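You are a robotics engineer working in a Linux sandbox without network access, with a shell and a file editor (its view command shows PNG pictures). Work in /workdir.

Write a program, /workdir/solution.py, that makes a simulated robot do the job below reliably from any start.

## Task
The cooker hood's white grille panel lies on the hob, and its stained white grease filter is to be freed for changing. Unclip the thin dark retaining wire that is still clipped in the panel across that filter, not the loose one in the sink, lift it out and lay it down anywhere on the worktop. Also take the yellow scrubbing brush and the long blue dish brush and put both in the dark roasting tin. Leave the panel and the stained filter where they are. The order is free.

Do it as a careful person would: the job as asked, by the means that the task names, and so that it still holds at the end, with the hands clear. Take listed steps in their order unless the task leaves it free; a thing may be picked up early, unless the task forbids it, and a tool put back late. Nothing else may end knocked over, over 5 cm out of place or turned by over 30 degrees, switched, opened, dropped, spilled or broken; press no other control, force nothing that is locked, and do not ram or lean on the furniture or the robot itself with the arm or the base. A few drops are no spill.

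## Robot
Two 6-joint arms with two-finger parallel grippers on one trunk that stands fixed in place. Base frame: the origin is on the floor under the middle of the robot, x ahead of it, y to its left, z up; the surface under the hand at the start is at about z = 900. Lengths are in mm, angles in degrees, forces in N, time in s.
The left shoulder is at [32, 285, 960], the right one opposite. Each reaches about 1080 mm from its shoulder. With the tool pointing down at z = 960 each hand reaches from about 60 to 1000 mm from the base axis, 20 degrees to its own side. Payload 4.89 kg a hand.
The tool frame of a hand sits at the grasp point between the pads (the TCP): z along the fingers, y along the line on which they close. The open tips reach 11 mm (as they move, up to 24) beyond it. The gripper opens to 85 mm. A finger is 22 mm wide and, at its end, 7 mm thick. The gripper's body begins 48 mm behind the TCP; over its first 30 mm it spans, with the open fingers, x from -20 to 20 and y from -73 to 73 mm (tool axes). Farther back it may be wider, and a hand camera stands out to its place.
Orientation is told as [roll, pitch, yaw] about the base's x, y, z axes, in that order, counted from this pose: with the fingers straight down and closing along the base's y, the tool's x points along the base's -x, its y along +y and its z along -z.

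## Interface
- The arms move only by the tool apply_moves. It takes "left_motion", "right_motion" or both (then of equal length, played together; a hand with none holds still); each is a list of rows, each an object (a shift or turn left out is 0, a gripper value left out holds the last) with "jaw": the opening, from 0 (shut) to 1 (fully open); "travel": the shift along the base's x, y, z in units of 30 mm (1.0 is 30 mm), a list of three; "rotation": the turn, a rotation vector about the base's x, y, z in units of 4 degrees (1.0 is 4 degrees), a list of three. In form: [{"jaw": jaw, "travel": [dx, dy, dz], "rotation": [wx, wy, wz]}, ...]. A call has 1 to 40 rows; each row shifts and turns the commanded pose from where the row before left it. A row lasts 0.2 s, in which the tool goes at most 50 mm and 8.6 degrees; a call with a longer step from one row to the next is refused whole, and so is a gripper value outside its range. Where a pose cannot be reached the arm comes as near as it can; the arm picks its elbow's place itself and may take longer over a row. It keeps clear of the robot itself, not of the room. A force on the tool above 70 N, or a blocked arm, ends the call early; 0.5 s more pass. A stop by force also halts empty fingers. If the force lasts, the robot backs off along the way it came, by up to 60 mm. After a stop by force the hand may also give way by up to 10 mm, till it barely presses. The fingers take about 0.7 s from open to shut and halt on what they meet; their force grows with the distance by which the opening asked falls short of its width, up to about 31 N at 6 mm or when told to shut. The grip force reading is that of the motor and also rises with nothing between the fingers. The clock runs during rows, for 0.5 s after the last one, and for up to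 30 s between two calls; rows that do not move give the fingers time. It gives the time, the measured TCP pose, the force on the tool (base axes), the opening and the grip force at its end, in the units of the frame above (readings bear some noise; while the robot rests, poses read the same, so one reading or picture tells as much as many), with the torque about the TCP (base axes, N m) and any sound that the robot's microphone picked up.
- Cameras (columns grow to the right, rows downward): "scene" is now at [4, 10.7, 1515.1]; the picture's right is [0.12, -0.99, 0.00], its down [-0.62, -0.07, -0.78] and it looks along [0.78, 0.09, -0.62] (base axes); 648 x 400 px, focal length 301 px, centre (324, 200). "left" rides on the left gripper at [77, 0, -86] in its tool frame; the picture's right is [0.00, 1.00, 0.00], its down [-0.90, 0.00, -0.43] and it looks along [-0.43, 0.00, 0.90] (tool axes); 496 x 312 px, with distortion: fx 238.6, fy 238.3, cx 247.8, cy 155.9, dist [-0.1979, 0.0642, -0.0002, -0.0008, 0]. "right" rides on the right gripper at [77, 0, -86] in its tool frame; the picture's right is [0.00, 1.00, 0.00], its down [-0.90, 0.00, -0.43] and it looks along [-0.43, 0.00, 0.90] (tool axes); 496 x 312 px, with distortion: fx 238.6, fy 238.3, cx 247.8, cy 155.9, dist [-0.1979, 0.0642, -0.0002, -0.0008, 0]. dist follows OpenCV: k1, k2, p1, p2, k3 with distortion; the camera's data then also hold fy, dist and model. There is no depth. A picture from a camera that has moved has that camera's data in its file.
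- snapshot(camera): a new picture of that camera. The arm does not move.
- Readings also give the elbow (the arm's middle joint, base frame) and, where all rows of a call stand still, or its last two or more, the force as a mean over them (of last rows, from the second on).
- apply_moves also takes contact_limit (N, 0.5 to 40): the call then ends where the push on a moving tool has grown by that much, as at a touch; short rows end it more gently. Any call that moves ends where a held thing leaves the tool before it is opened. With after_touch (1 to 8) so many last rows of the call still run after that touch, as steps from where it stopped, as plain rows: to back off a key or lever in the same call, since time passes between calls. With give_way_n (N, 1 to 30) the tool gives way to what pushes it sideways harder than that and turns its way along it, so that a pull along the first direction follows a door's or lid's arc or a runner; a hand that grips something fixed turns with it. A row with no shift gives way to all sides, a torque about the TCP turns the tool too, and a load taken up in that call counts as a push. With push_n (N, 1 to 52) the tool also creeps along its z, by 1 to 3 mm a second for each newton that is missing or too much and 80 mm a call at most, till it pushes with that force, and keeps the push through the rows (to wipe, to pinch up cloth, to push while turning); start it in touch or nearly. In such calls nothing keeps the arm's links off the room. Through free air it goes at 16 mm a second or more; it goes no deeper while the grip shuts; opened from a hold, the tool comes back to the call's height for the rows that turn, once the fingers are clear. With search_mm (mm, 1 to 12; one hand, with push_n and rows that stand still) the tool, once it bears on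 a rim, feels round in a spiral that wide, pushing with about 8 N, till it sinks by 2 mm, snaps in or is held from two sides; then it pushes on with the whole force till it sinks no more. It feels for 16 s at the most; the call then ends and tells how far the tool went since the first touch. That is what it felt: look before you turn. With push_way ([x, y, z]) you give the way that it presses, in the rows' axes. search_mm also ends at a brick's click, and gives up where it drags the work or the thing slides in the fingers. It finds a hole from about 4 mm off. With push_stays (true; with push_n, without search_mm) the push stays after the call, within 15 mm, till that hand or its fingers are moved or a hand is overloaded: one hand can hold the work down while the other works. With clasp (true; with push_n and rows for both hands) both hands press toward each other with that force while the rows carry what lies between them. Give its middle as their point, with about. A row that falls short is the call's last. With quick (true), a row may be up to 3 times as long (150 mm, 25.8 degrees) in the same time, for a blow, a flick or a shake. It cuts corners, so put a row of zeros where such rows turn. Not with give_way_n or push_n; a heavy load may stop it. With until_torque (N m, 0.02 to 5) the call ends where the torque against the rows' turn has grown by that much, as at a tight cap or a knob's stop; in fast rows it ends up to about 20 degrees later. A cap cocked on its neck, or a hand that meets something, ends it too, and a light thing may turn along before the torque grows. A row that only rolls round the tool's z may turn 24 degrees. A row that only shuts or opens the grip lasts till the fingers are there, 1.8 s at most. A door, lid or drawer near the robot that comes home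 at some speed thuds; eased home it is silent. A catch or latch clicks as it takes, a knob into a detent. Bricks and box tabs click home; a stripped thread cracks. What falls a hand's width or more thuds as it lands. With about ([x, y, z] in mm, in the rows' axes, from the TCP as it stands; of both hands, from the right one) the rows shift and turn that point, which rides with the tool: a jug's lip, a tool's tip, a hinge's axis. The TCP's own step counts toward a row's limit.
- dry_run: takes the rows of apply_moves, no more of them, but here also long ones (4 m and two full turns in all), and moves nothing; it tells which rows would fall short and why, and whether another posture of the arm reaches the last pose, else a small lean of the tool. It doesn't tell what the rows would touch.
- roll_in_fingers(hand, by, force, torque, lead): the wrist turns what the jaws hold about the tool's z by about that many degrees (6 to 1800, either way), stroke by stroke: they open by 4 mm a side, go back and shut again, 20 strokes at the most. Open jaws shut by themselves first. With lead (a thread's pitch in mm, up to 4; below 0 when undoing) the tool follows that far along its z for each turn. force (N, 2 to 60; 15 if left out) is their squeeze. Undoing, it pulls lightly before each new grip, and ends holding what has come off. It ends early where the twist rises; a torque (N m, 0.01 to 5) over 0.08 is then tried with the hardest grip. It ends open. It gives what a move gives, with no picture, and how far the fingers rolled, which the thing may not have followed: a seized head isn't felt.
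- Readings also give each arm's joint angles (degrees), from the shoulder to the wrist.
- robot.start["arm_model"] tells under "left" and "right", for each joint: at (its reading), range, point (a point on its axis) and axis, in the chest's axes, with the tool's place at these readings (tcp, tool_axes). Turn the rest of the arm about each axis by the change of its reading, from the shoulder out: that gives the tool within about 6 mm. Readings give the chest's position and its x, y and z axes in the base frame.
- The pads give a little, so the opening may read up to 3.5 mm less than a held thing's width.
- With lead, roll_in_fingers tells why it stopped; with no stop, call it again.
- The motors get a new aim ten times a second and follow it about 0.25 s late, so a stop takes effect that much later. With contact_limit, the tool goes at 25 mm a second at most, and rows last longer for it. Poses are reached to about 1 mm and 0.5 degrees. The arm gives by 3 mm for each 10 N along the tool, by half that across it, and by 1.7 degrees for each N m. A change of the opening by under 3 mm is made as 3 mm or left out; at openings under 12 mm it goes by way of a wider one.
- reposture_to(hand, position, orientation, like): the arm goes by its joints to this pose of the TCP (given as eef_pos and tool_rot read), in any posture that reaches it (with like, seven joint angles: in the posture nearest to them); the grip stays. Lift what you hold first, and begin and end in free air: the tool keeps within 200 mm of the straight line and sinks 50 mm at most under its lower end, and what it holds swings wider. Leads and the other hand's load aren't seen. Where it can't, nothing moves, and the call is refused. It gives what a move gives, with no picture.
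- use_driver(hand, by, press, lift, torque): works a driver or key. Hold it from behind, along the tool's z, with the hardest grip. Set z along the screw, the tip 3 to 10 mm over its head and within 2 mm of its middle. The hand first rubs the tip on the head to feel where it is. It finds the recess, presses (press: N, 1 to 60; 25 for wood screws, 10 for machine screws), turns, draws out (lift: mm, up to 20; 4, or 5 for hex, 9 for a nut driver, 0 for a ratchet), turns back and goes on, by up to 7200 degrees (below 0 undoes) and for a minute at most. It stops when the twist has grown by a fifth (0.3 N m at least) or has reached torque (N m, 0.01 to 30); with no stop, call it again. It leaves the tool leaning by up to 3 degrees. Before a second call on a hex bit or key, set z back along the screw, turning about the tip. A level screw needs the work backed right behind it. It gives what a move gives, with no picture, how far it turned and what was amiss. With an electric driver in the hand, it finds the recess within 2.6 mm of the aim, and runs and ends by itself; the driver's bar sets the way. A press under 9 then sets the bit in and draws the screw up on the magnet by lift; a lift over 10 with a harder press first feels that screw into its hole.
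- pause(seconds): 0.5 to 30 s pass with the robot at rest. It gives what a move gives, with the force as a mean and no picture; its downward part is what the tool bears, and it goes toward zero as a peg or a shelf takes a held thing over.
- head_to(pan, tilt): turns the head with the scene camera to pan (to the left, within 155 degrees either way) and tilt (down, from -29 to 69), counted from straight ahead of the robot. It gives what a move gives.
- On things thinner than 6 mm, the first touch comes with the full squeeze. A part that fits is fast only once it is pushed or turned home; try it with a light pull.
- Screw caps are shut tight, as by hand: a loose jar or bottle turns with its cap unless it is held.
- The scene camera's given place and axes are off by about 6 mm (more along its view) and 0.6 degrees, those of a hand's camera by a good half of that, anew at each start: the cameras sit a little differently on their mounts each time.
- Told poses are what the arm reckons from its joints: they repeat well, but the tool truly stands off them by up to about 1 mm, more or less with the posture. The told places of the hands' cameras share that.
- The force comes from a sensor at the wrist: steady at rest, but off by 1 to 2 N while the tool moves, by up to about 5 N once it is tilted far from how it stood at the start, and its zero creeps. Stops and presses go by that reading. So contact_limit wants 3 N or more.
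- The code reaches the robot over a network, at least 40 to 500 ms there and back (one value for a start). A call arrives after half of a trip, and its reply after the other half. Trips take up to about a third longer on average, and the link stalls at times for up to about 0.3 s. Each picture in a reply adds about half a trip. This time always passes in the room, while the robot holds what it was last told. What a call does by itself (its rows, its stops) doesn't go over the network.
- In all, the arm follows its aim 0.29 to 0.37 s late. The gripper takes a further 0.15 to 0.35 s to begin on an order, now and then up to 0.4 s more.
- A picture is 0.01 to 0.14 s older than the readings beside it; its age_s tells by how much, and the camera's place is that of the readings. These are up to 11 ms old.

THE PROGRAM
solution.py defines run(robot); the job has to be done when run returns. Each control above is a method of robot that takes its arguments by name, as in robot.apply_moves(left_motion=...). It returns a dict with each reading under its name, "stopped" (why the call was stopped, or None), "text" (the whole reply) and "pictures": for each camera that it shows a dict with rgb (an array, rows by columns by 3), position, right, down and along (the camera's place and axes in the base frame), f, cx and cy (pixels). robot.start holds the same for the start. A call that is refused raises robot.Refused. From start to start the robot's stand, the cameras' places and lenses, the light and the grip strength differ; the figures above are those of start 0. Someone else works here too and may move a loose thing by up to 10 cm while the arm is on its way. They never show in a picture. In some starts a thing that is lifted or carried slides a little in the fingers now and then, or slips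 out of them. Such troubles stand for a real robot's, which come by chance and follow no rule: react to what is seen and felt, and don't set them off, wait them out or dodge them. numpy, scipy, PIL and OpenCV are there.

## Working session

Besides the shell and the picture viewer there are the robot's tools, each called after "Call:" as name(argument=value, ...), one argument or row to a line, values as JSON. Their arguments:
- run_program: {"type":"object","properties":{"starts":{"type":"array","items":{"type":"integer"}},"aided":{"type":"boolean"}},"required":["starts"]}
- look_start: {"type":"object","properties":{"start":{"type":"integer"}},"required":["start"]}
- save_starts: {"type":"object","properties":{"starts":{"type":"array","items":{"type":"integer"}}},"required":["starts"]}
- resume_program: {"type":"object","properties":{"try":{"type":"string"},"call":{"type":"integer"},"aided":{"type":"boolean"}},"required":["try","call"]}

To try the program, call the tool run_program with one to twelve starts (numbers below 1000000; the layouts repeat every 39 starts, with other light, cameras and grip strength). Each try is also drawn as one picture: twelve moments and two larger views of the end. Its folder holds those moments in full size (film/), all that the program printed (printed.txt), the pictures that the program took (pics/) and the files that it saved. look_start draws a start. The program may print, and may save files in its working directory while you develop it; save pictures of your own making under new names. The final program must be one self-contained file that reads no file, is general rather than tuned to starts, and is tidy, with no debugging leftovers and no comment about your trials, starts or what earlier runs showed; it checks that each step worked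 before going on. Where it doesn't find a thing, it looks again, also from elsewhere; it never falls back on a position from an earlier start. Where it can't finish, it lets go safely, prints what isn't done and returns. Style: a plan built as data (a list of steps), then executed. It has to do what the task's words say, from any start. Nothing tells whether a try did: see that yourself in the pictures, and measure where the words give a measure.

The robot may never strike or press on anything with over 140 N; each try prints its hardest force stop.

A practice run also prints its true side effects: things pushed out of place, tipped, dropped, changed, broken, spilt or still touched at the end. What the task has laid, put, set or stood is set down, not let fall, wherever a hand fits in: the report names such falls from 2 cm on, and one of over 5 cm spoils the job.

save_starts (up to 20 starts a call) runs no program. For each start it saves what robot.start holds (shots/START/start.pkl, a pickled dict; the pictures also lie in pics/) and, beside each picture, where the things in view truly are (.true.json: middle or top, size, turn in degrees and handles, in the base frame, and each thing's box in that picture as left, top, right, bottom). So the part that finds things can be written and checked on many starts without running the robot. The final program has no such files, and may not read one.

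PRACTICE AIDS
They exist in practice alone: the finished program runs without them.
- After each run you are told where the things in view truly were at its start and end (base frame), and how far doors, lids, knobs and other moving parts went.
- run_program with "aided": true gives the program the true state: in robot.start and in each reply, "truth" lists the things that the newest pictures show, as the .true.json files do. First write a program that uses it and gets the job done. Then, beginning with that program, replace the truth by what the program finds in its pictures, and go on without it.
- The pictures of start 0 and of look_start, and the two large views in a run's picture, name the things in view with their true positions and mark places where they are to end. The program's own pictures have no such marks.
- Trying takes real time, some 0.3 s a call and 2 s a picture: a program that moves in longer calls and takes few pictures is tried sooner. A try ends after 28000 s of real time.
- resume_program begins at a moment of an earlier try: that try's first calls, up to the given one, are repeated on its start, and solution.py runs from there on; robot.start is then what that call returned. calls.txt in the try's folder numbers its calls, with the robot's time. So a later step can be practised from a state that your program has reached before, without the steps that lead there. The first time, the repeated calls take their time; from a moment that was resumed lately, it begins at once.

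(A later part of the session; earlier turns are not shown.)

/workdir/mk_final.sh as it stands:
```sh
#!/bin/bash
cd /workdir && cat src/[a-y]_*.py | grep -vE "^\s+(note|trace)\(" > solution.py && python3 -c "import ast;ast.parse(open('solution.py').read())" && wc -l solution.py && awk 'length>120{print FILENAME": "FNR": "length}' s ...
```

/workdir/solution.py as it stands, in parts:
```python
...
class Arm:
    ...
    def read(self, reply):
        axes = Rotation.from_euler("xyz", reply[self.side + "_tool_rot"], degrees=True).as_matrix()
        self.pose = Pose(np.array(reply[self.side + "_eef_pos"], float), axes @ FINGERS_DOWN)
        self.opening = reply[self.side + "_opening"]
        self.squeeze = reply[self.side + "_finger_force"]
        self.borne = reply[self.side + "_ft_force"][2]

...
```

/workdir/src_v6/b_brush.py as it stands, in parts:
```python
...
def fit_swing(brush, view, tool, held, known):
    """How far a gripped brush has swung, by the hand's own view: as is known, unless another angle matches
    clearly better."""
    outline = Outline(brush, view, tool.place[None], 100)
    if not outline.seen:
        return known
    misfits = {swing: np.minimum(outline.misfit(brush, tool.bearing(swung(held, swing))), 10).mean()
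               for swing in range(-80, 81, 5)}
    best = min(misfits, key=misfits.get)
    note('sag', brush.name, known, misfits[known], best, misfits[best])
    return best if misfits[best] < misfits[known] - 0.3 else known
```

```bash
cd /workdir && cat src/e_plan.py
```

```text
# ---------------------------------------------------------------- choosing grips, places and ways

def cheapest(options, penalty):
    """The choice with the least cost plus penalty, of options given as (cost, choice)."""
    best = (np.inf, None)
    for cost, choice in sorted(options, key=lambda option: option[0]):
        if cost >= best[0]:
            break
        total = cost + penalty(choice)
        if total < best[0]:
            best = (total, choice)
    return best[1]


def tightness(room, wanted):
    return np.inf if room < -3 else 4 * max(wanted - room, 0)


def tin_balls(tin):
    """The tin's walls as balls."""
    corners = np.array([[1, 1], [1, -1], [-1, -1], [-1, 1], [1, 1]])
    round_it = np.vstack([np.linspace(a, b, 30) for a, b in zip(corners, corners[1:])])
    balls = [(*(point * (TIN_FLOOR + share * (TIN_RIM - TIN_FLOOR)) / 2), share * TIN_HEIGHT - 6, 7)
             for point in round_it for share in (0.35, 0.6, 0.8)]
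    balls += [(*(point * (TIN_RIM - 14) / 2), TIN_HEIGHT - 7, 7) for point in round_it]
    return placed(np.array(balls), tin)


def sweep(tool, opening):
    """The balls of the gripper on its last 60 mm along the fingers to a pose."""
    balls = gripper_balls(opening)
    return np.vstack([placed(balls, tool.shifted(-back * tool.axes[:, 2])) for back in (0, 20, 40, 60)])


def approach_opening(grip):
    return grip.width + 20


def height_to_spare(brush, pose, filter_middle, balls):
    """How far some balls near a brush are above what it lies on."""
    foot = brush.foot(pose)
    surface = next((height for height in (WORKTOP, WORKTOP + HOB_HEIGHT) if abs(foot - height) < 12), foot)
    return (balls[:, 2] - balls[:, 3] - np.maximum(ground_height(balls[:, :3], filter_middle), surface)).min()


def tool_on(brush, pose, filter_middle, grip, axes):
    """The tool's pose for a grip: as deep as the surface under the brush allows."""
    tool = Pose(pose.outward(grip.at), axes)
    short = 3 - height_to_spare(brush, pose, filter_middle, placed(gripper_balls(approach_opening(grip)), tool))
    return tool.shifted(-max(short / -axes[2, 2], 0) * axes[:, 2])


def lies_in_tin(brush, pose, tin):
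    """Whether a brush lies wholly inside the rim, and is not perched on it or on the other brush."""
    inside = np.abs(tin.inward(pose.outward(brush.body[:, :3]))[:, :2]) < TIN_RIM / 2 - 8
    return bool(inside.all()) and brush.middle(pose)[2] < WORKTOP + TIN_HEIGHT + 5


def lies_over(balls, others):
    """Whether any of some balls is straight above any of the others."""
    stacked = cdist(balls[:, :2], others[:, :2]) < balls[:, 3:] + others[:, 3]
    return bool((stacked & (balls[:, 2:3] > others[:, 2])).any())


def choose_place(arm, brush, tool, held, tin, others):
    """The tool's pose for setting down in the tin a brush that it holds, the tool now being at tool."""
    pose = tool.bearing(held)
    flat = turn(UP, heading_of(pose.axes[:, 0]))
    roll = np.degrees(np.arctan2(*(flat.T @ pose.axes)[2:0:-1, 1]))
    resting = turn([1, 0, 0], roll if abs(roll) > 40 else 0)
    away = np.sign(tin.axes[0, 1])
    options = []
    for heading in heading_of(tin.axes[:, 0]) + np.array([0, 180]):
        for skew in (0, -12, 12):
            for tilt in (0, 7, 14):
                axes = turn(level(arm.outward(tin.place) - 90), tilt) @ turn(UP, heading + skew) @ resting
                spin = angle_between(pose.axes[:, 0], axes[:, 0])
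                lying = Pose(tin.place, axes)
                middle = axes @ (brush.body[:, :3].min(axis=0) + brush.body[:, :3].max(axis=0)) / 2
                lying = lying.shifted([-middle[0], -middle[1], WORKTOP + 4 - brush.foot(lying)])
                for along in (0, -20, 20, -45, 45):
                    for across in steps(-65, 65, 10):
                        cost = 0.3 * abs(across - brush.lane) + 0.15 * abs(along) + 0.05 * spin + abs(skew) + 2 * tilt
                        options.append((cost, lying.shifted(tin.axes @ [along, away * across, 0])))
    walls = tin_balls(tin)

    def penalty(lying):
        end = tool.carried(pose, lying)
        if arm.slack(end) < 12 or arm.slack(arm.within_reach(end.shifted(90 * UP))) < 10:
            return np.inf
        balls, hand = brush.balls(lying), sweep(end, 45)
        if (np.abs(tin.inward(balls[:, :3])[:, :2]) > TIN_RIM / 2).any():
            return np.inf
        return (tightness(gap(balls, walls), 18) + tightness(gap(hand, np.vstack([walls, others])), 8)
                + min(tightness(gap(balls, others), 12), 150))

    lying = cheapest(options, penalty)
    return lying and tool.carried(pose, lying)


def choose_grip(arm, brush, pose, filter_middle, tin, others, failed):
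    """A grip on a brush and the tool's axes for it, from which the brush can be set down in the tin.
    Grips that have failed are less welcome."""
    obstacles = np.vstack([tin_balls(tin), others])
    lengthwise = pose.axes[:, 0]
    options = []
    for grip in brush.grips:
        for lean in steps(0, 45, 3):
            for towards in arm.outward(pose.place) + (steps(-150, 180, 30) if lean else np.zeros(1)):
                fingers = tool_axes(0, lean, towards)[:, 2]
                closing = unit(np.cross(fingers, lengthwise))
                skew = min(angle_between(closing, side * pose.axes @ grip.across) for side in (1, -1))
                for side in (1, -1) if skew <= grip.skew else ():
                    axes = np.column_stack([np.cross(side * closing, fingers), side * closing, fingers])
                    twist = abs(lean_and_twist(axes)[1])
                    cost = grip.cost + 15 * failed.count(grip) + lean + 8 * skew / grip.skew + 0.03 * twist
                    options.append((cost, (grip, axes)))
    placeable = {}

    def penalty(choice):
        grip, axes = choice
        tool = tool_on(brush, pose, filter_middle, grip, axes)
        shallow = tool.inward(pose.outward(grip.at))[2]
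        if shallow > 25 or arm.slack(tool) < 12:
            return np.inf
        hand = sweep(tool, approach_opening(grip))
        cost = (tightness(gap(hand, obstacles), 8) + tightness(gap(hand, brush.balls(pose)), 4)
                + 2 * max(shallow - 10, 0) + max(12 - arm.slack(tool.shifted(-80 * axes[:, 2])), 0))
        key = (grip.across, *np.round(lean_and_twist(axes)[0] / 12), round(lean_and_twist(axes)[1] / 30))
        if cost < np.inf and key not in placeable:
            placeable[key] = choose_place(arm, brush, tool, pose.seen_from(tool), tin, others) is not None
        return cost if cost < np.inf and placeable[key] else np.inf

    return cheapest(options, penalty)


def choose_rake(arm, brush, pose, filter_middle, obstacles):
    """The tool's poses before and after it draws a brush nearer over the filter with shut fingertips, or None."""
    outward = arm.outward(pose.place)
    away = unit(np.cross(UP, pose.axes[:, 0]))
    away *= np.sign(away @ level(outward))
    if ground_height(brush.middle(pose) - (RAKE_STROKE + 30) * away, filter_middle) == WORKTOP:
        return None
    options = []
    for lean in steps(0, 48, 3):
        for twist in heading_of(away) + np.array([-90, 0, 90]):
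            axes = tool_axes((twist + 180) % 360 - 180, lean, outward)
            for behind in steps(20, 70, 5):
                tool = Pose(pose.outward(brush.grips[0].at) + behind * away - FINGER_TIP * axes[:, 2], axes)
                spare = height_to_spare(brush, pose, filter_middle, placed(gripper_balls(0), tool))
                start = tool.shifted(-spare * UP)
                options.append((lean + behind, (start, start.shifted(-(behind + RAKE_STROKE) * away))))

    def penalty(stroke):
        start, end = stroke
        if min(arm.slack(start), arm.slack(start.shifted(-60 * start.axes[:, 2]))) < 12:
            return np.inf
        hand = np.vstack([sweep(between(start, end, share), 0) for share in steps(0, 1, 0.2)])
        return tightness(gap(sweep(start, 0), brush.balls(pose)), 8) + tightness(gap(hand, obstacles), 8)

    return cheapest(options, penalty)


def tipping_way(brush, held, swing, end):
    """Tool poses from where a swung brush stands with its low end on its place, to end, where it lies flat."""
    poses = [end.bearing(swung(held, angle)) for angle in np.linspace(swing, 0, 6)]
    balls = np.array([brush.balls(pose) for pose in poses])
    low_end = balls[:, np.argmin(balls[0, :, 2] - balls[0, :, 3]), :3]
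    return [end.shifted(low_end[-1] - place) for place in low_end]


def carrying_way(arm, brush, held, end, others):
    """Tool poses that carry a brush to above end, no higher than is needed."""
    start = arm.pose
    count = int(np.linalg.norm(end.place - start.place) / 35) + 4
    way = []
    for share in np.linspace(0, 1, count):
        tool = Pose(between(start, end, share).place, between(start, end, np.clip(1.6 * share - 0.4, 0, 1)).axes)
        raised = tool
        for _ in range(3):
            load = brush.balls(raised.bearing(held))
            lacking = WORKTOP + TIN_HEIGHT + 32 - (load[:, 2] - load[:, 3]).min()
            load = np.vstack([load, placed(gripper_balls(30), raised)])
            over = cdist(load[:, :2], others[:, :2]) < load[:, 3:] + others[:, 3] + 30
            below = (others[:, 2] + others[:, 3] + 26 - (load[:, 2:3] - load[:, 3:]))[over]
            height = max(raised.place[2] + below.max(initial=lacking), tool.place[2] + 25)
            raised = arm.within_reach(Pose(np.r_[tool.place[:2], height], tool.axes))
        way.append((tool, raised.place[2]))
    heights = maximum_filter1d([height for _, height in way], 3)
    return [arm.within_reach(Pose(np.r_[tool.place[:2], height], tool.axes)) for (tool, _), height in zip(way, heights)]


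def wire_outline(wire):
    """Points along both legs of the wire."""
    return wire.outward(level_grid(np.linspace(-0.5, 0.5, 9) * WIRE_LENGTH, [-WIRE_SPAN / 2, WIRE_SPAN / 2], 0))


def room_at(worktop, points):
    """How far points lie inside the bare worktop."""
    grid, room = worktop
    at = (points - grid[0, 0])[..., :2] / (grid[1, 1] - grid[0, 0])[:2]
    return map_coordinates(room, [at[..., 0], at[..., 1]], order=1)


def choose_pinch(arm, wire, obstacles):
    """The tool's pose with its fingertips round a leg of the wire, by choice the higher one."""
    options = []
    for leg in (1, -1):
        for along in steps(-130, 130, 5):
            for flip in (0, 180):
                twist = (heading_of(wire.axes[:, 0]) + flip + 180) % 360 - 180
                place = wire.outward([along, leg * WIRE_SPAN / 2, 0]) + FINGER_TIP * UP
                below = max(WIRE_SPAN / 2 * -leg * wire.axes[2, 1] - 8, 0)
                options.append((abs(along) + 0.1 * abs(twist) + 3 * below, Pose(place, tool_axes(twist))))

    def penalty(tool):
        if arm.slack(tool.shifted(15 * UP)) < 8:
            return np.inf
        room = gap(sweep(tool, PINCH_OPENING), obstacles)
        return 3 * max(8 - arm.slack(tool.shifted(190 * UP)), 0) + tightness(room, 8)

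    return cheapest(options, penalty)


def choose_spot(arm, held, worktop):
    """The tool's pose when the wire, which lies at held in the tool's frame, lies flat on bare worktop."""
    grid, room = worktop
    places = grid[::3, ::3][room[::3, ::3] > WIRE_SPAN / 2 + 12]
    side = unit(held.place * [0, 1, 0])
    options = []
    for twist in (-90, 0, 90):
        tool = Pose(FINGER_TIP * UP, tool_axes(twist))
        wire = Pose(tool.outward(held.place) * [1, 1, 0], tool.axes @ held.axes)
        margins = room_at(worktop, places[:, None, None] + wire_outline(wire) - wire.place).min(axis=(1, 2))
        inward = 10 - 10 * (tool.axes @ side)[0]
        options += [(np.linalg.norm(place - arm.base) / 10 + inward - min(margin, 60), tool.shifted(place - wire.place))
                    for place, margin in zip(places, margins) if margin > 12]

    def penalty(tool):
        over_free_leg = tool.shifted(WIRE_SPAN * tool.axes @ side + 260 * UP)
        return 0 if min(arm.slack(tool), arm.slack(over_free_leg)) > 10 else np.inf

    return cheapest(options, penalty)
```

```bash
cd /workdir && cat src/f_job.py; cat sg.sh
```

```text
# ---------------------------------------------------------------- the job

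class Job:
    """The robot, what it has seen of the kitchen, and the steps that the plan is made of."""

    def __init__(self, robot):
        self.robot = robot
        self.left, self.right = Arm(robot, "left"), Arm(robot, "right")
        self.head_error = np.zeros(3)
        self.filter = self.tin = self.wire = None
        self.worktops = []      # the bare worktop at each look for the wire
        self.wire_places = []   # where the wire may have got to, the likeliest first
        self.brushes = {}       # the poses of the brushes that lie somewhere
        self.views = {}         # the hand's views of them
        self.grip = None        # the grip chosen on a brush, with the tool's axes for it
        self.failed_grips = []
        self.held = None        # the pose of the thing in the hand, in the tool's frame
        self.swing = 0          # how far a brush has swung between the pads since it was gripped
        self.spot = None        # the tool's pose for the next pinch or setting down

    def hands_are_clear(self):
        return self.left.is_at_rest() and self.right.is_at_rest()

    def clear_hands(self):
        self.left.rest()
        self.right.rest()

    def recover(self):
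        """Lets go safely. The brushes have to be found anew, and a wire that was held lies under the hand."""
        self.brushes.clear()
        if self.left.holding:
            self.wire_places.insert(0, np.r_[self.left.pose.place[:2], WORKTOP + HOB_HEIGHT] + [60, 0, 0])
        for arm in (self.left, self.right):
            with suppress(Setback, self.robot.Refused):
                arm.make_safe()

    def head_view(self):
        view = View(self.robot.snapshot(camera="scene")["pictures"]["scene"])
        view.camera = view.camera.shifted(-self.head_error)
        return view

    def overview(self):
        """A head view with both arms out of the way, by which the tin is followed too."""
        self.clear_hands()
        view = self.head_view()
        self.follow_tin(view)
        return view

    def follow_tin(self, view):
        """Brings the poses of the tin and of what lies in it up to date; tells whether it has moved."""
        tin = find_tin(view, self.tin.place) or self.tin
        if tin.axes[:, 0] @ self.tin.axes[:, 0] < 0:
            tin = Pose(tin.place, turn(UP, 180) @ tin.axes)
        if np.linalg.norm(tin.place - self.tin.place) < 14 and angle_between(tin.axes[:, 0], self.tin.axes[:, 0]) < 7:
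            return False
        note('TIN MOVED', tin.place)
        for brush, pose in self.brushes.items():
            if lies_in_tin(brush, pose, self.tin):
                self.brushes[brush] = pose.carried(self.tin, tin)
        self.tin = tin
        return True

    def obstacles(self, but=None):
        """The balls of all brushes but one."""
        nowhere = np.zeros((1, 4))
        return np.vstack([nowhere] + [brush.balls(pose) for brush, pose in self.brushes.items() if brush is not but])

    # ---- getting one's bearings

    def has_bearings(self):
        return self.filter is not None and self.tin is not None

    def find_filter_and_tin(self):
        self.clear_hands()
        for pan, tilt in ((12, 42), (35, 42), (-15, 45)):
            self.robot.head_to(pan=pan, tilt=tilt)
            view = self.head_view()
            self.filter, self.tin = find_filter(view), find_tin(view)
            if self.has_bearings():
                return
        raise Setback("the filter and the tin are not both in sight")

    def true_head_camera(self):
        """Measures the tin from close by, which tells by how much the head's camera is off."""
        before = self.tin
        view, = self.right.look_from([self.right.viewpoint(before.place + TIN_HEIGHT * UP, 380)])
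        close = find_tin(view, before.place, 39)
        self.overview()
        if close and self.tin is before:
            self.head_error = before.place - close.place
            self.tin = close
        note('head error', self.head_error)

    # ---- the brushes

    def search_brush(self, brush):
        """Yields rough places of a brush: from the head, then from the hand over each part of the work."""
        view = self.overview()
        yield spot_brush(brush, view, [self.filter, self.tin.place], 480)
        for place in (self.filter, self.tin.place, (self.filter + self.tin.place) / 2 - [100, 300, 0]):
            view, = self.right.look_from([self.right.viewpoint(place, 400)])
            yield spot_brush(brush, view, [place], 450)

    def locate_brush(self, brush):
        arm = self.right
        self.brushes.pop(brush, None)
        for near in self.search_brush(brush):
            for turns in ((-45, 15), (-15, 35)) if near is not None else ():
                views = arm.look_from([arm.viewpoint(near, 320, arm.outward(near) + turned, 28) for turned in turns])
                pose = fit_brush(brush, views, self.filter, near)
                if pose:
                    self.brushes[brush], self.views[brush] = pose, views
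                    return
                closer = spot_brush(brush, views[-1], [near], 250)
                near = near if closer is None else closer
        raise Setback(f"the {brush.name} is not to be seen")

    def is_in_tin(self, brush):
        self.locate_brush(brush)
        return lies_in_tin(brush, self.brushes[brush], self.tin)

    def is_off_other_brush(self, brush):
        if self.is_in_tin(brush):
            return True
        self.locate_other_brush(brush)
        return not lies_over(brush.balls(self.brushes[brush]), self.obstacles(brush))

    def locate_other_brush(self, brush):
        for other in BRUSHES:
            if other is not brush and other not in self.brushes:
                with suppress(Setback):
                    self.locate_brush(other)

    def follow_brush(self, brush):
        """Takes one more view and brings the brush's pose up to date; tells the tool's pose for the grip."""
        self.views[brush].append(self.right.look())
        pose = self.brushes[brush]
        pose = fit_brush(brush, self.views[brush], self.filter, brush.middle(pose), pose)
        if not pose:
            raise Setback(f"the {brush.name} is no longer where it was")
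        self.brushes[brush] = pose
        return tool_on(brush, pose, self.filter, *self.grip)

    def has_grip(self, brush):
        self.grip = choose_grip(self.right, brush, self.brushes[brush], self.filter, self.tin, self.obstacles(brush),
                                self.failed_grips)
        return self.grip is not None

    def find_grip(self, brush):
        """Chooses a grip. A brush that cannot be gripped where it lies is first drawn nearer."""
        if not self.has_grip(brush):
            self.rake_brush(brush)
            self.locate_brush(brush)
            if not self.has_grip(brush):
                raise Setback(f"there is no way to take hold of the {brush.name}")

    def rake_brush(self, brush):
        arm = self.right
        stroke = choose_rake(arm, brush, self.brushes[brush], self.filter,
                             np.vstack([self.obstacles(brush), tin_balls(self.tin)]))
        if not stroke:
            raise Setback(f"the {brush.name} is out of reach")
        start, end = stroke
        note('rake', start.place, end.place, *lean_and_twist(start.axes))
        arm.travel(start.shifted(-60 * start.axes[:, 2]), 0)
        if not arm.move(start.shifted(8 * UP), start.shifted(-8 * UP), step=(4, 1), feel=3.5):
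            raise Setback(f"the fingers met nothing behind the {brush.name}")
        arm.settle(arm.pose.shifted(3 * UP))
        arm.move(arm.pose.shifted(end.place - start.place), step=5, feel=8)
        arm.move(arm.pose.shifted(0.1 * (start.place - end.place)), step=5)
        arm.let_go()

    def reach_for_brush(self, brush):
        """Brings the open fingers round the brush; where it lies flat, to just above what it lies on."""
        arm = self.right
        tool = tool_on(brush, self.brushes[brush], self.filter, *self.grip)
        note('grip', self.grip[0].at, tool.place, *lean_and_twist(tool.axes))
        arm.travel(arm.within_reach(tool.shifted(-80 * tool.axes[:, 2])), approach_opening(self.grip[0]))
        tool = self.follow_brush(brush)
        fingers = tool.axes[:, 2]
        shallow = tool.inward(self.brushes[brush].outward(self.grip[0].at))[2]
        deepest = tool.shifted(np.clip(shallow - 12, 0, 8) * fingers)
        arm.move(tool.shifted(-60 * fingers), step=15)
        if arm.move(tool.shifted(-14 * fingers), tool, deepest, step=(4, 1.5, 0.8), feel=3.5):
            arm.settle(arm.pose.shifted(1.8 * UP))

    def grip_brush(self, brush):
        arm, grip = self.right, self.grip[0]
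        if np.linalg.norm(self.follow_brush(brush).place - arm.pose.place) < 15:
            arm.grip()
            if -11 < arm.opening - grip.width < 9:
                self.held, self.swing = self.brushes.pop(brush).seen_from(arm.pose), 0
                return
        self.failed_grips.append(grip)
        arm.let_go()
        raise Setback(f"the fingers did not close on the {brush.name}")

    def follow_swing(self, brush):
        """Looks how the brush hangs in the fingers; tells whether that has changed."""
        known = self.swing
        self.swing = fit_swing(brush, self.right.look(), self.right.pose, self.held, known)
        return self.swing != known

    def carry_brush(self, brush):
        """Lifts the brush and brings it over its place in the tin. The way is planned anew if the brush swings in
        the fingers or the tin is moved."""
        arm = self.right
        self.follow_tin(self.head_view())
        for _ in range(5):
            self.spot = choose_place(arm, brush, arm.pose, self.held, self.tin, self.obstacles())
            if not self.spot:
                raise Setback("there is no place for it in the tin")
            hanging = swung(self.held, self.swing).shifted([0, 0, SLIDE if self.swing else 0])
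            arrival = tipping_way(brush, self.held, self.swing, self.spot)[0]
            lifted, *way = carrying_way(arm, brush, hanging, arrival, self.obstacles())
            note('place', self.spot.place, arrival.place, [round(p.place[2]) for p in [lifted, *way]])
            arm.move(lifted, step=12)
            if not self.follow_swing(brush):
                arm.move(*way, step=24)
                if not any([self.follow_tin(self.head_view()), self.follow_swing(brush)]):
                    return
        raise Setback("it does not get to its place in the tin")

    def level_brush(self, brush):
        """Stands a swung brush on its low end and tips it down flat."""
        arm = self.right
        first, *rest = tipping_way(brush, self.held, self.swing, self.spot)
        arm.move(first.shifted(-22 * UP), step=3, feel=4.5)
        arm.move(*[pose.shifted(arm.pose.place - first.place) for pose in rest], step=3, feel=9)

    def set_brush_down(self, brush):
        arm = self.right
        for _ in range(3):
            above, end = arm.pose, self.spot
            if self.swing:
                self.level_brush(brush)
            touched = arm.move(end.shifted(25 * UP), end.shifted(-22 * UP), step=(5, 2.5), feel=4.5)
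            if not self.follow_tin(self.head_view()) and touched and arm.pose.place[2] < end.place[2] + 35:
                arm.let_go()
                return
            arm.move(above, step=12)
            self.carry_brush(brush)
        raise Setback("it does not come down on the tin's floor")

    # ---- the wire

    def locate_wire(self):
        """Looks from place to place, over the filter and the worktop beside it, till the wire shows clearly."""
        arm = self.left
        view = self.overview()
        self.worktops.append(bare_worktop(view, self.tin))
        on_filter = self.filter + [[0, 110, 0], [0, -110, 0]]
        beside_filter = self.filter + [[-60, 430, -25], [-220, 330, -25], [-220, 600, -50], [-350, 700, -50]]
        best = (0.4, None)
        for near in [*self.wire_places, *on_filter, *beside_filter]:
            first = arm.viewpoint(near, 250)
            poses = [first.shifted(shift) for shift in ([-15, 0, 0], [-60, 80, -10], [-100, -60, -25])]
            views = arm.look_from([arm.within_reach(pose) for pose in poses])
            best = max(best, find_wire(views, near), key=lambda found: found[0])
            if best[0] > 0.55:
                break
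        self.wire = best[1]
        if not self.wire:
            raise Setback("the wire is not to be seen")
        self.wire_places = [self.wire.place]

    def wire_is_on_worktop(self):
        self.locate_wire()
        outline = wire_outline(self.wire)
        room = np.max([room_at(worktop, outline) for worktop in self.worktops], axis=0)
        note('wire room', room.min(), outline[..., 2].min(), outline[..., 2].max())
        return outline[..., 2].mean() < WORKTOP + 15 and np.ptp(outline[..., 2]) < 30 and (room > 0).mean() > 0.8

    def reach_for_wire(self):
        """Brings the fingertips close over a leg of the wire and centres them on it."""
        arm = self.left
        tool = choose_pinch(arm, self.wire, np.vstack([self.obstacles(), tin_balls(self.tin)]))
        if not tool:
            raise Setback("the wire is out of reach")
        arm.travel(arm.within_reach(tool.shifted(70 * UP)), PINCH_OPENING)
        if arm.move(tool.shifted(18 * UP), step=5, feel=4):
            raise Setback("something is in the way of the fingers")
        along = self.wire.axes[:, 0] * np.sign(self.wire.axes[:, 0] @ tool.axes[:, 0])
        for _ in range(4):
            leg = tool.place - FINGER_TIP * UP + np.array([[0], [80]]) * along
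            leg, clear = trim_line([arm.look()], leg, 9, 0.25)
            if clear < 0.45:
                raise Setback("the wire is not under the fingers")
            along = unit(leg[1] - leg[0])
            tool = Pose(leg[0] + FINGER_TIP * UP, tool_axes(heading_of(-along)))
            miss = tool.inward(arm.pose.place)[1]
            note('miss', miss, clear, tool.place, heading_of(-along))
            if abs(miss) < 0.7:
                break
            arm.move(tool.shifted(15 * UP), step=4)
        self.spot = tool

    def feel_wire(self):
        """Takes the wire's height by touching it with shut fingers, which spares the soft filter under it.
        A loose wire with air under it gives way unfelt, and is pinched deeper."""
        arm, tool = self.left, self.spot
        arm.set_opening(0)
        arm.move(tool.shifted(9 * UP), tool.shifted(-10 * UP), step=(2, 0.6), feel=3.5)
        self.spot = Pose(np.r_[tool.place[:2], arm.pose.place[2] - PINCH_DEPTH], tool.axes)

    def pinch_wire(self):
        arm, tool = self.left, self.spot
        for _ in range(4):
            if arm.opening < 1.0:
                arm.move(tool.shifted((PINCH_DEPTH + 3) * UP))
            arm.holding = False
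            arm.set_opening(PINCH_OPENING)
            arm.settle(tool)
            note('side', tool.inward(arm.pose.place))
            arm.grip()
            if arm.holding and arm.squeeze > 14:
                break
            if not arm.holding:
                tool = tool.shifted(-0.5 * UP)
        if not arm.holding or arm.opening > 4:
            arm.let_go()
            raise Setback("the fingers did not close on the wire")
        self.held = self.wire.seen_from(arm.pose)

    def unclip_wire(self):
        arm, start = self.left, self.left.pose
        self.spot = choose_spot(arm, self.held, self.worktops[-1])
        if not self.spot:
            raise Setback("there is no bare worktop for the wire")
        note('spot', self.spot.place, lean_and_twist(self.spot.axes)[1], self.held.place)
        if arm.move(start.shifted(14 * UP), step=1.5, feel=25):
            raise Setback("the wire does not come loose")
        tops = [start.shifted(190 * UP - back * level(arm.outward(start.place))) for back in steps(0, 150, 5)]
        arm.move(next((top for top in tops if arm.slack(top) > 6), tops[-1]), step=12)

    def lay_wire(self):
        """Carries the hanging wire over, stands its free leg on the worktop and tips it down flat."""
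        arm, end = self.left, self.spot
        side = end.axes[:, 1] * np.sign(self.held.place[1])
        arc = [end.shifted(WIRE_SPAN * ((1 - np.cos(a)) * side + np.sin(a) * UP))
               for a in np.radians([84, 70, 56, 42, 28, 14, 4])]
        height = max(arm.pose.place[2] + 25, WORKTOP + 285)
        drawn_back = arm.pose.shifted(-75 * level(arm.outward(arm.pose.place)) + (height - arm.pose.place[2]) * UP)
        over = arc[0].shifted((height - arc[0].place[2]) * UP)
        arm.move(drawn_back, over, arc[0].shifted(10 * UP), step=(15, 20, 14))
        arm.move(*arc, step=12)
        if not arm.move(end.shifted(-8 * UP), step=2, feel=3.5):
            raise Setback("the wire met no worktop")
        self.wire_places.insert(0, end.outward(self.held.place))
        arm.let_go()


# ---------------------------------------------------------------- the plan

@dataclass(frozen=True)
class Task:
    goal: str
    is_done: Callable
    steps: tuple
    things: tuple = ()


BRUSH_STEPS = (Job.locate_other_brush, Job.find_grip, Job.reach_for_brush, Job.grip_brush, Job.carry_brush,
               Job.set_brush_down)
WIRE_STEPS = (Job.reach_for_wire, Job.feel_wire, Job.pinch_wire, Job.unclip_wire, Job.lay_wire)

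BEARINGS = Task("find the filter and the tin", Job.has_bearings, (Job.find_filter_and_tin, Job.true_head_camera))
STOW_UPPER_BRUSH = Task("put the dish brush in the tin", Job.is_off_other_brush, BRUSH_STEPS, (DISH_BRUSH,))
STOW_SCRUBBING_BRUSH = Task("put the scrubbing brush in the tin", Job.is_in_tin, BRUSH_STEPS, (SCRUBBING_BRUSH,))
STOW_DISH_BRUSH = Task("put the dish brush in the tin", Job.is_in_tin, BRUSH_STEPS, (DISH_BRUSH,))
REMOVE_WIRE = Task("unclip the wire and lay it on the worktop", Job.wire_is_on_worktop, WIRE_STEPS)
CLEAR_HANDS = Task("take the hands clear", Job.hands_are_clear, (Job.clear_hands,))

# The dish brush goes first if it lies across the other one. A task that is already done is only checked.
PLAN = [BEARINGS, STOW_UPPER_BRUSH, STOW_SCRUBBING_BRUSH, STOW_DISH_BRUSH, REMOVE_WIRE, CLEAR_HANDS]
ATTEMPTS = 8


def carry_out(job, task):
    """Works at a task till a fresh look shows it done; tells whether that came about."""
    for attempt in range(ATTEMPTS + 1):
        try:
            if task.is_done(job, *task.things):
                return True
            for step in task.steps if attempt < ATTEMPTS else ():
                note('STEP', step.__name__)
                step(job, *task.things)
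        except (Setback, ValueError, job.robot.Refused) as setback:
            print(f"{task.goal}: {setback}")
            job.recover()
    return False


def run(robot):
    job = Job(robot)
    done = {task.goal: False for task in PLAN}
    for task in PLAN:
        done[task.goal] = carry_out(job, task)
        if not job.has_bearings():
            break
    undone = [goal for goal in done if not done[goal]]
    print("Not done: " + "; ".join(undone) if undone else "Done.")
#!/bin/bash
for d in runs/$1_start*; do echo $d; awk '/STEP carry_brush/{p=1} /STEP (locate_other|reach_for_wire)/{p=0} p' $d/log.txt | grep -E "sag |place |TRUE|PRINT|contact_limit" | sed -E 's/Sag\(slide=(np.float64\()?([-0-9.]+)\)?, swing=(np.float64\()?([-0-9.]+)\)?\)/(\2,\4)/g; s/stopped in row ([0-9]+).*/STOP \1/; s/ l\[.*tw[-0-9]+//' | cut -c1-190; done
```

```bash
cd /workdir && ls runs | tail -30; for d in runs/04[0-3]_*; do echo $d; grep -hE "^ *sag |sag " $d/log.txt | cut -c1-120; done; grep -h "could not get there" -B4 runs/043_start0/log.txt runs/043_start4/log.txt | cut -c1-200
```

```text
032_start6221
033_start390
033_start391
033_start392
033_start393
033_start394
033_start395
033_start396
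033_start397
033_start398
033_start399
033_start400
033_start401
034_start390
035_start390
036_start390
037_start390
038_start390
039_start6221
040_start113
040_start390
040_start6221
041_start390
042_start390
043_start0
043_start1
043_start2
043_start3
043_start4
043_start5
runs/040_start113
   sag dish brush Sag(slide=0.0, swing=0.0) 0.21 Sag(slide=np.float64(0.0), swing=np.float64(5.0)) 0.17
   sag dish brush Sag(slide=0.0, swing=0.0) 0.23 Sag(slide=np.float64(0.0), swing=np.float64(0.0)) 0.23
   sag scrubbing brush Sag(slide=0.0, swing=0.0) 0.14 Sag(slide=np.float64(0.0), swing=np.float64(0.0)) 0.14
   sag scrubbing brush Sag(slide=0.0, swing=0.0) 0.13 Sag(slide=np.float64(0.0), swing=np.float64(0.0)) 0.13
runs/040_start390
   sag dish brush Sag(slide=0.0, swing=0.0) 0.17 Sag(slide=np.float64(0.0), swing=np.float64(0.0)) 0.17
   sag dish brush Sag(slide=0.0, swing=0.0) 0.22 Sag(slide=np.float64(0.0), swing=np.float64(0.0)) 0.22
   sag scrubbing brush Sag(slide=0.0, swing=0.0) 0.21 Sag(slide=np.float64(0.0), swing=np.float64(0.0)) 0.21
   sag scrubbing brush Sag(slide=0.0, swing=0.0) 0.68 Sag(slide=np.float64(0.0), swing=np.float64(0.0)) 0.68
runs/040_start6221
   sag dish brush Sag(slide=0.0, swing=0.0) 0.15 Sag(slide=np.float64(0.0), swing=np.float64(0.0)) 0.15
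   sag dish brush Sag(slide=0.0, swing=0.0) 0.24 Sag(slide=np.float64(0.0), swing=np.float64(0.0)) 0.24
   sag scrubbing brush Sag(slide=0.0, swing=0.0) 0.16 Sag(slide=np.float64(0.0), swing=np.float64(0.0)) 0.16
   sag scrubbing brush Sag(slide=0.0, swing=0.0) 0.57 Sag(slide=np.float64(0.0), swing=np.float64(5.0)) 0.52
runs/041_start390
   sag dish brush Sag(slide=0.0, swing=0.0) 1.2 Sag(slide=np.float64(10.0), swing=np.float64(-50.0)) 0.43
   sag dish brush Sag(slide=np.float64(10.0), swing=np.float64(-50.0)) 0.37 Sag(slide=np.float64(5.0), swing=np.float64(
   sag dish brush Sag(slide=np.float64(10.0), swing=np.float64(-50.0)) 0.64 Sag(slide=np.float64(0.0), swing=np.float64(
   sag dish brush Sag(slide=np.float64(10.0), swing=np.float64(-50.0)) 0.36 Sag(slide=np.float64(0.0), swing=np.float64(
   sag dish brush Sag(slide=np.float64(10.0), swing=np.float64(-50.0)) 0.34 Sag(slide=np.float64(5.0), swing=np.float64(
runs/042_start390
   sag dish brush 0 1.21 -50 0.45
   sag dish brush -50 0.4 -50 0.4
   sag dish brush -50 0.47 -55 0.25
runs/043_start0
   sag dish brush 0 0.22 0 0.22
   sag dish brush 0 0.12 5 0.11
   sag scrubbing brush 0 1.84 20 1.53
   sag scrubbing brush 0 0.07 0 0.07
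   sag scrubbing brush 0 0.42 0 0.42
runs/043_start1
   sag scrubbing brush 0 0.08 0 0.08
   sag scrubbing brush 0 1.01 0 1.01
   sag dish brush 0 0.83 10 0.78
   sag dish brush 0 0.91 -5 0.87
runs/043_start2
   sag scrubbing brush 0 0.07 0 0.07
   sag scrubbing brush 0 0.69 5 0.67
   sag dish brush 0 0.34 5 0.32
   sag dish brush 0 0.3 5 0.26
runs/043_start3
   sag dish brush 0 0.16 0 0.16
   sag dish brush 0 0.19 0 0.19
   sag scrubbing brush 0 0.1 0 0.1
   sag scrubbing brush 0 0.58 5 0.54
runs/043_start4
   sag dish brush 0 0.45 5 0.38
   sag dish brush 0 0.87 5 0.84
   sag scrubbing brush 0 0.08 0 0.08
   sag scrubbing brush 0 0.14 0 0.14
runs/043_start5
   sag dish brush 0 0.14 5 0.11
   sag dish brush 0 0.54 5 0.51
   sag dish brush 0 0.2 5 0.16
   sag dish brush 0 0.21 0 0.21
   sag scrubbing brush 0 0.1 0 0.1
   sag scrubbing brush 0 0.2 0 0.2
   STEP carry_brush
   SCENARIO dish_side
r t53.0 [ 915.6 -231.3 1084.7] l[ 6.8 -8.6] tw87 F[-0.1 -1.4 -0.5] o18.4 31.2   
r t54.5 [ 899.5 -202.1 1083.5] l[11.3 -2.5] tw82 F[-0.1 -1.8  0.2] o18.4 30.7   
   PRINT put the dish brush in the tin: the right arm could not get there
--
r t132.3 [ 880.2 -119.3 1083.1] l[ 3.3 -8.1] tw0 F[-0.2  0.5 -1.6] o26.0 28.0   
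r t133.9 [ 878.5 -119.7 1082.6] l[-0.7 -6.7] tw-2 F[-0.3  0.3 -1. ] o26.0 27.4   
r t143.1 [ 851.2 -132.4 1047.1] l[-21.3  -3.4] tw-10 F[0.3 0.9 0.3] o26.0 27.8 {'contact_limit': 5}  
r t145.4 [ 847.7 -133.9 1042.3] l[-25.   -3.3] tw-12 F[-0.2  1.2  0.4] o26.0 27.6 {'contact_limit': 5}  
   PRINT put the scrubbing brush in the tin: the right arm could not get there
```

```bash
cd /workdir && cat scen.py | cut -c1-170; grep -n "could not get there" -B14 -A6 runs/043_start4/log.txt | cut -c1-170
```

```text
_run2=run
def run(robot):
    name=min(SCEN.items(),key=lambda kv:abs(kv[0]-robot.start['left_eef_pos'][0]))[1]; print('SCENARIO',name)
    fired=[]
    def hook(step,fn,brush=None):
        def new(job,*a):
            if not fired and (brush is None or a[0] is brush):
                fired.append(1); note('SCENARIO',name); return fn(job,*a)
            return step(job,*a)
        new.__name__=step.__name__
        for i,t in enumerate(PLAN): PLAN[i]=Task(t.goal,t.is_done,tuple(new if s is step else s for s in t.steps),t.things)
    def drop(arm):
        arm.holding=False; arm.set_opening(70); arm.send([{'jaw':.8}]*5); arm.move(arm.within_reach(arm.pose.shifted(60*UP))); raise Setback('test drop')
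    def put(shift,yaw=0,roll=0,up=90):
        def fn(job,brush):
            arm=job.right; p=arm.pose; lengthwise=p.bearing(job.held).axes[:,0]
            R=turn(UP,yaw)@turn(lengthwise,roll)
            a=arm.within_reach(p.shifted(up*UP)); arm.move(a,step=15)
            arm.move(Pose(np.r_[p.place[:2]+shift[:2],a.place[2]],R@p.axes),step=20)
            arm.move(Pose(p.place+shift,R@p.axes),step=5,feel=5)
            drop(arm)
        return fn
    def stale(shift,yaw=0):
        def fn(job,brush):
            P=job.brushes[brush]; V=list(job.views[brush])
            Job.reach_for_brush(job,brush); Job.grip_brush(job,brush)
            with suppress(Setback): put(shift,yaw,up=70)(job,brush)
            job.brushes[brush]=P; job.views[brush]=V; note('STALE')
            Job.reach_for_brush(job,brush)
        return fn
    def wire_drop(way):
        def fn(job):
            arm=job.left; p=arm.pose
            arm.move(p.shifted(14*UP),step=1.5)
            for d,yaw in way: arm.move(arm.within_reach(Pose(p.place+d,turn(UP,yaw)@p.axes)),step=14)
            arm.holding=False; arm.set_opening(20); arm.send([{'jaw':.25}]*5); arm.set_opening(0); arm.holding=True; raise Setback('test drop')
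        return fn
    def tin_move(shift,yaw):
        def fn(job,brush):
            arm=job.left; t=job.tin; s=np.sign(t.axes[1,0])
            g=Pose(t.outward([s*163,0,TIN_HEIGHT-4]),tool_axes(heading_of(s*t.axes[:,0])-90))
            arm.travel(g.shifted(70*UP),50); arm.move(g,step=8,feel=8); arm.set_opening(0)
            e=Pose(t.place+shift,turn(UP,yaw)@t.axes)
            arm.move(arm.pose.carried(t,e),step=6); arm.set_opening(45); arm.move(arm.pose.shifted(90*UP)); arm.rest()
            Job.set_brush_down(job,brush) if False else None
        return fn
    D,S=DISH_BRUSH,SCRUBBING_BRUSH; A=np.array
    if name=='dish_side': hook(Job.carry_brush,put(A([-90,190,0]),-40,55),D)
    if name=='dish_side2': hook(Job.carry_brush,put(A([-130,-70,20]),-70,-50,110),D)
    if name=='dish_edge': hook(Job.carry_brush,put(A([-240,120,70]),0,0),D)
    if name=='dish_rim': hook(Job.carry_brush,put(A([-320,210,30]),0,0),D)
    if name=='dish_worktop': hook(Job.carry_brush,put(A([-380,60,0]),-30,0),D)
    if name=='scrub_side': hook(Job.carry_brush,put(A([-20,60,10]),20,55,60),S)
    if name=='scrub_side2': hook(Job.carry_brush,put(A([0,0,10]),-30,-55,60),S)
    if name=='scrub_edge': hook(Job.carry_brush,put(A([-170,60,45]),30,0,45),S)
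    if name=='scrub_rim': hook(Job.carry_brush,put(A([-270,180,45]),60,0,45),S)
    if name=='scrub_stale': hook(Job.reach_for_brush,stale(A([-40,70,-6]),20),S)
    if name=='scrub_stale2': hook(Job.reach_for_brush,stale(A([0,-18,-6])),S)
    if name=='dish_stale': hook(Job.reach_for_brush,stale(A([60,-10,-30]),-10),D)
    if name=='wire_low': hook(Job.unclip_wire,wire_drop([(A([0,0,40]),0)]))
    if name=='wire_top': hook(Job.unclip_wire,wire_drop([(A([0,0,185]),0)]))
    if name=='wire_way': hook(Job.unclip_wire,wire_drop([(A([0,0,185]),0),(A([-130,130,210]),30)]))
    if name=='wire_far': hook(Job.unclip_wire,wire_drop([(A([0,0,185]),0),(A([-200,280,210]),70)]))
    if name=='wire_back': hook(Job.unclip_wire,wire_drop([(A([0,0,185]),0),(A([-75,10,210]),0)]))
    if name=='wire_mid': hook(Job.unclip_wire,wire_drop([(A([0,0,185]),0),(A([-75,10,210]),0),(A([-110,70,210]),-15)]))
    if name=='wire_way2': hook(Job.unclip_wire,wire_drop([(A([0,0,185]),0),(A([-75,10,210]),0),(A([-160,190,210]),-40)]))
    if name.startswith('tin'):
        mv=tin_move(*{'tin1':(A([0,90,0]),0),'tin2':(A([-25,-80,0]),8),'tin3':(A([10,70,0]),-10)}[name])
        def fn(job,brush):
            hv=job.head_view; n=[]
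            def hv2():
                v=hv()
                if not n: n.append(1); mv(job,brush)
                return v
            job.head_view=hv2; Job.carry_brush(job,brush)
        hook(Job.carry_brush,fn,S if name=='tin3' else D)
    _run2(robot)
90-   PIC 23 right
91-   fit scrubbing brush 0.28 [ 883.5 -119.5  991.3] [ 0.4 -0.5  0.4] 948.67
92-r t120.9 [ 868.9 -122.5 1083.2] l[ 2.9 -8.8] tw0 F[-0.3  0.6  0.6] o46.4 0.0   
93-r t126.7 [ 880.1 -119.5 1023.6] l[ 3.3 -8.1] tw0 F[-0.3  0.9  0.1] o46.4 0.2 {'contact_limit': 3.5}  
94-   STEP grip_brush
95-   PIC 24 right
96-   fit scrubbing brush 0.36 [ 883.4 -119.4  991.2] [ 0.3 -0.3  0.5] 948.81
97-r t130.0 [ 880.1 -119.6 1023.7] l[ 3.3 -8.1] tw0 F[-0.1  0.2  0.3] o26.0 27.5   
98-   STEP carry_brush
99-   SCENARIO scrub_side2
100-r t132.3 [ 880.2 -119.3 1083.1] l[ 3.3 -8.1] tw0 F[-0.2  0.5 -1.6] o26.0 28.0   
101-r t133.9 [ 878.5 -119.7 1082.6] l[-0.7 -6.7] tw-2 F[-0.3  0.3 -1. ] o26.0 27.4   
102-r t143.1 [ 851.2 -132.4 1047.1] l[-21.3  -3.4] tw-10 F[0.3 0.9 0.3] o26.0 27.8 {'contact_limit': 5}  
103-r t145.4 [ 847.7 -133.9 1042.3] l[-25.   -3.3] tw-12 F[-0.2  1.2  0.4] o26.0 27.6 {'contact_limit': 5}  
104:   PRINT put the scrubbing brush in the tin: the right arm could not get there
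105-r t147.7 [ 847.4 -134.1 1027.1] l[-25.   -3.4] tw-12 F[-0.3  0.6  2.3] o26.0 28.1 {'contact_limit': 5} stopped in row 7 (right hand): the force on the tool changed by
106-r t149.4 [ 847.9 -134.1 1027.2] l[-25.1  -3.3] tw-12 F[0.2 0.8 2.2] o42.0 0.3   
107-r t151.3 [ 843.4 -104.3 1089.8] l[-21.4 -11.8] tw-14 F[0.2 0.8 1.3] o42.0 0.0   
108-r t156.4 [ 329.7 -340.1 1320.3] l[-0.  -0.3] tw-0 F[0.  0.2 0.1] o42.0 0.0   
109-   PIC 25 scene TRUE scrubbing brush ([846.0, -177.0, 991.0], -14.0, 0)
110-   tin score 0.79 [540. 198. 900.]
```

```bash
cd /workdir && sed -i 's/return best if misfits\[best\] < misfits\[known\] - 0.3 else known/return best if misfits[best] < 0.8 * misfits[known] - 0.2 else known/' src/b_brush.py && grep -n "0.8 \* misfits" src/b_brush.py && ./mk_final.sh && cp solution.py final_v3.py && md5sum solution.py && grep -nE "note\(|trace\(|open\(|truth" solution.py; python3 - <<'E'
import ast,re
s=open('/workdir/solution.py').read()
t=ast.parse(s)
names=[n.name for n in ast.walk(t) if isinstance(n,(ast.FunctionDef,ast.ClassDef))]+[x.id for n in t.body if isinstance(n,ast.Assign) for x in n.targets if isinstance(x,ast.Name)]
print('unused:',[n for n in names if len(re.findall(r'\b'+n+r'\b',s))<2])
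E
python3 -c "
L='ABCABCABCABCABCABCABCBCBCBCBCBCBCBCCCCC'
for s in [14001,14522,15003,15640,16210,17007,17777,18350,19021,20202,21345,22890]: print(s,s%39,L[s%39])"
```

```text
202:    return best if misfits[best] < 0.8 * misfits[known] - 0.2 else known
1423 solution.py
python3.13: No module named pyflakes
0447f2dfc206352146169b6653cb50aa  solution.py
unused: ['run']
14001 0 A
14522 14 C
15003 27 B
15640 1 B
16210 25 B
17007 3 A
17777 32 C
18350 20 C
19021 28 C
20202 0 A
21345 12 A
22890 36 C
```

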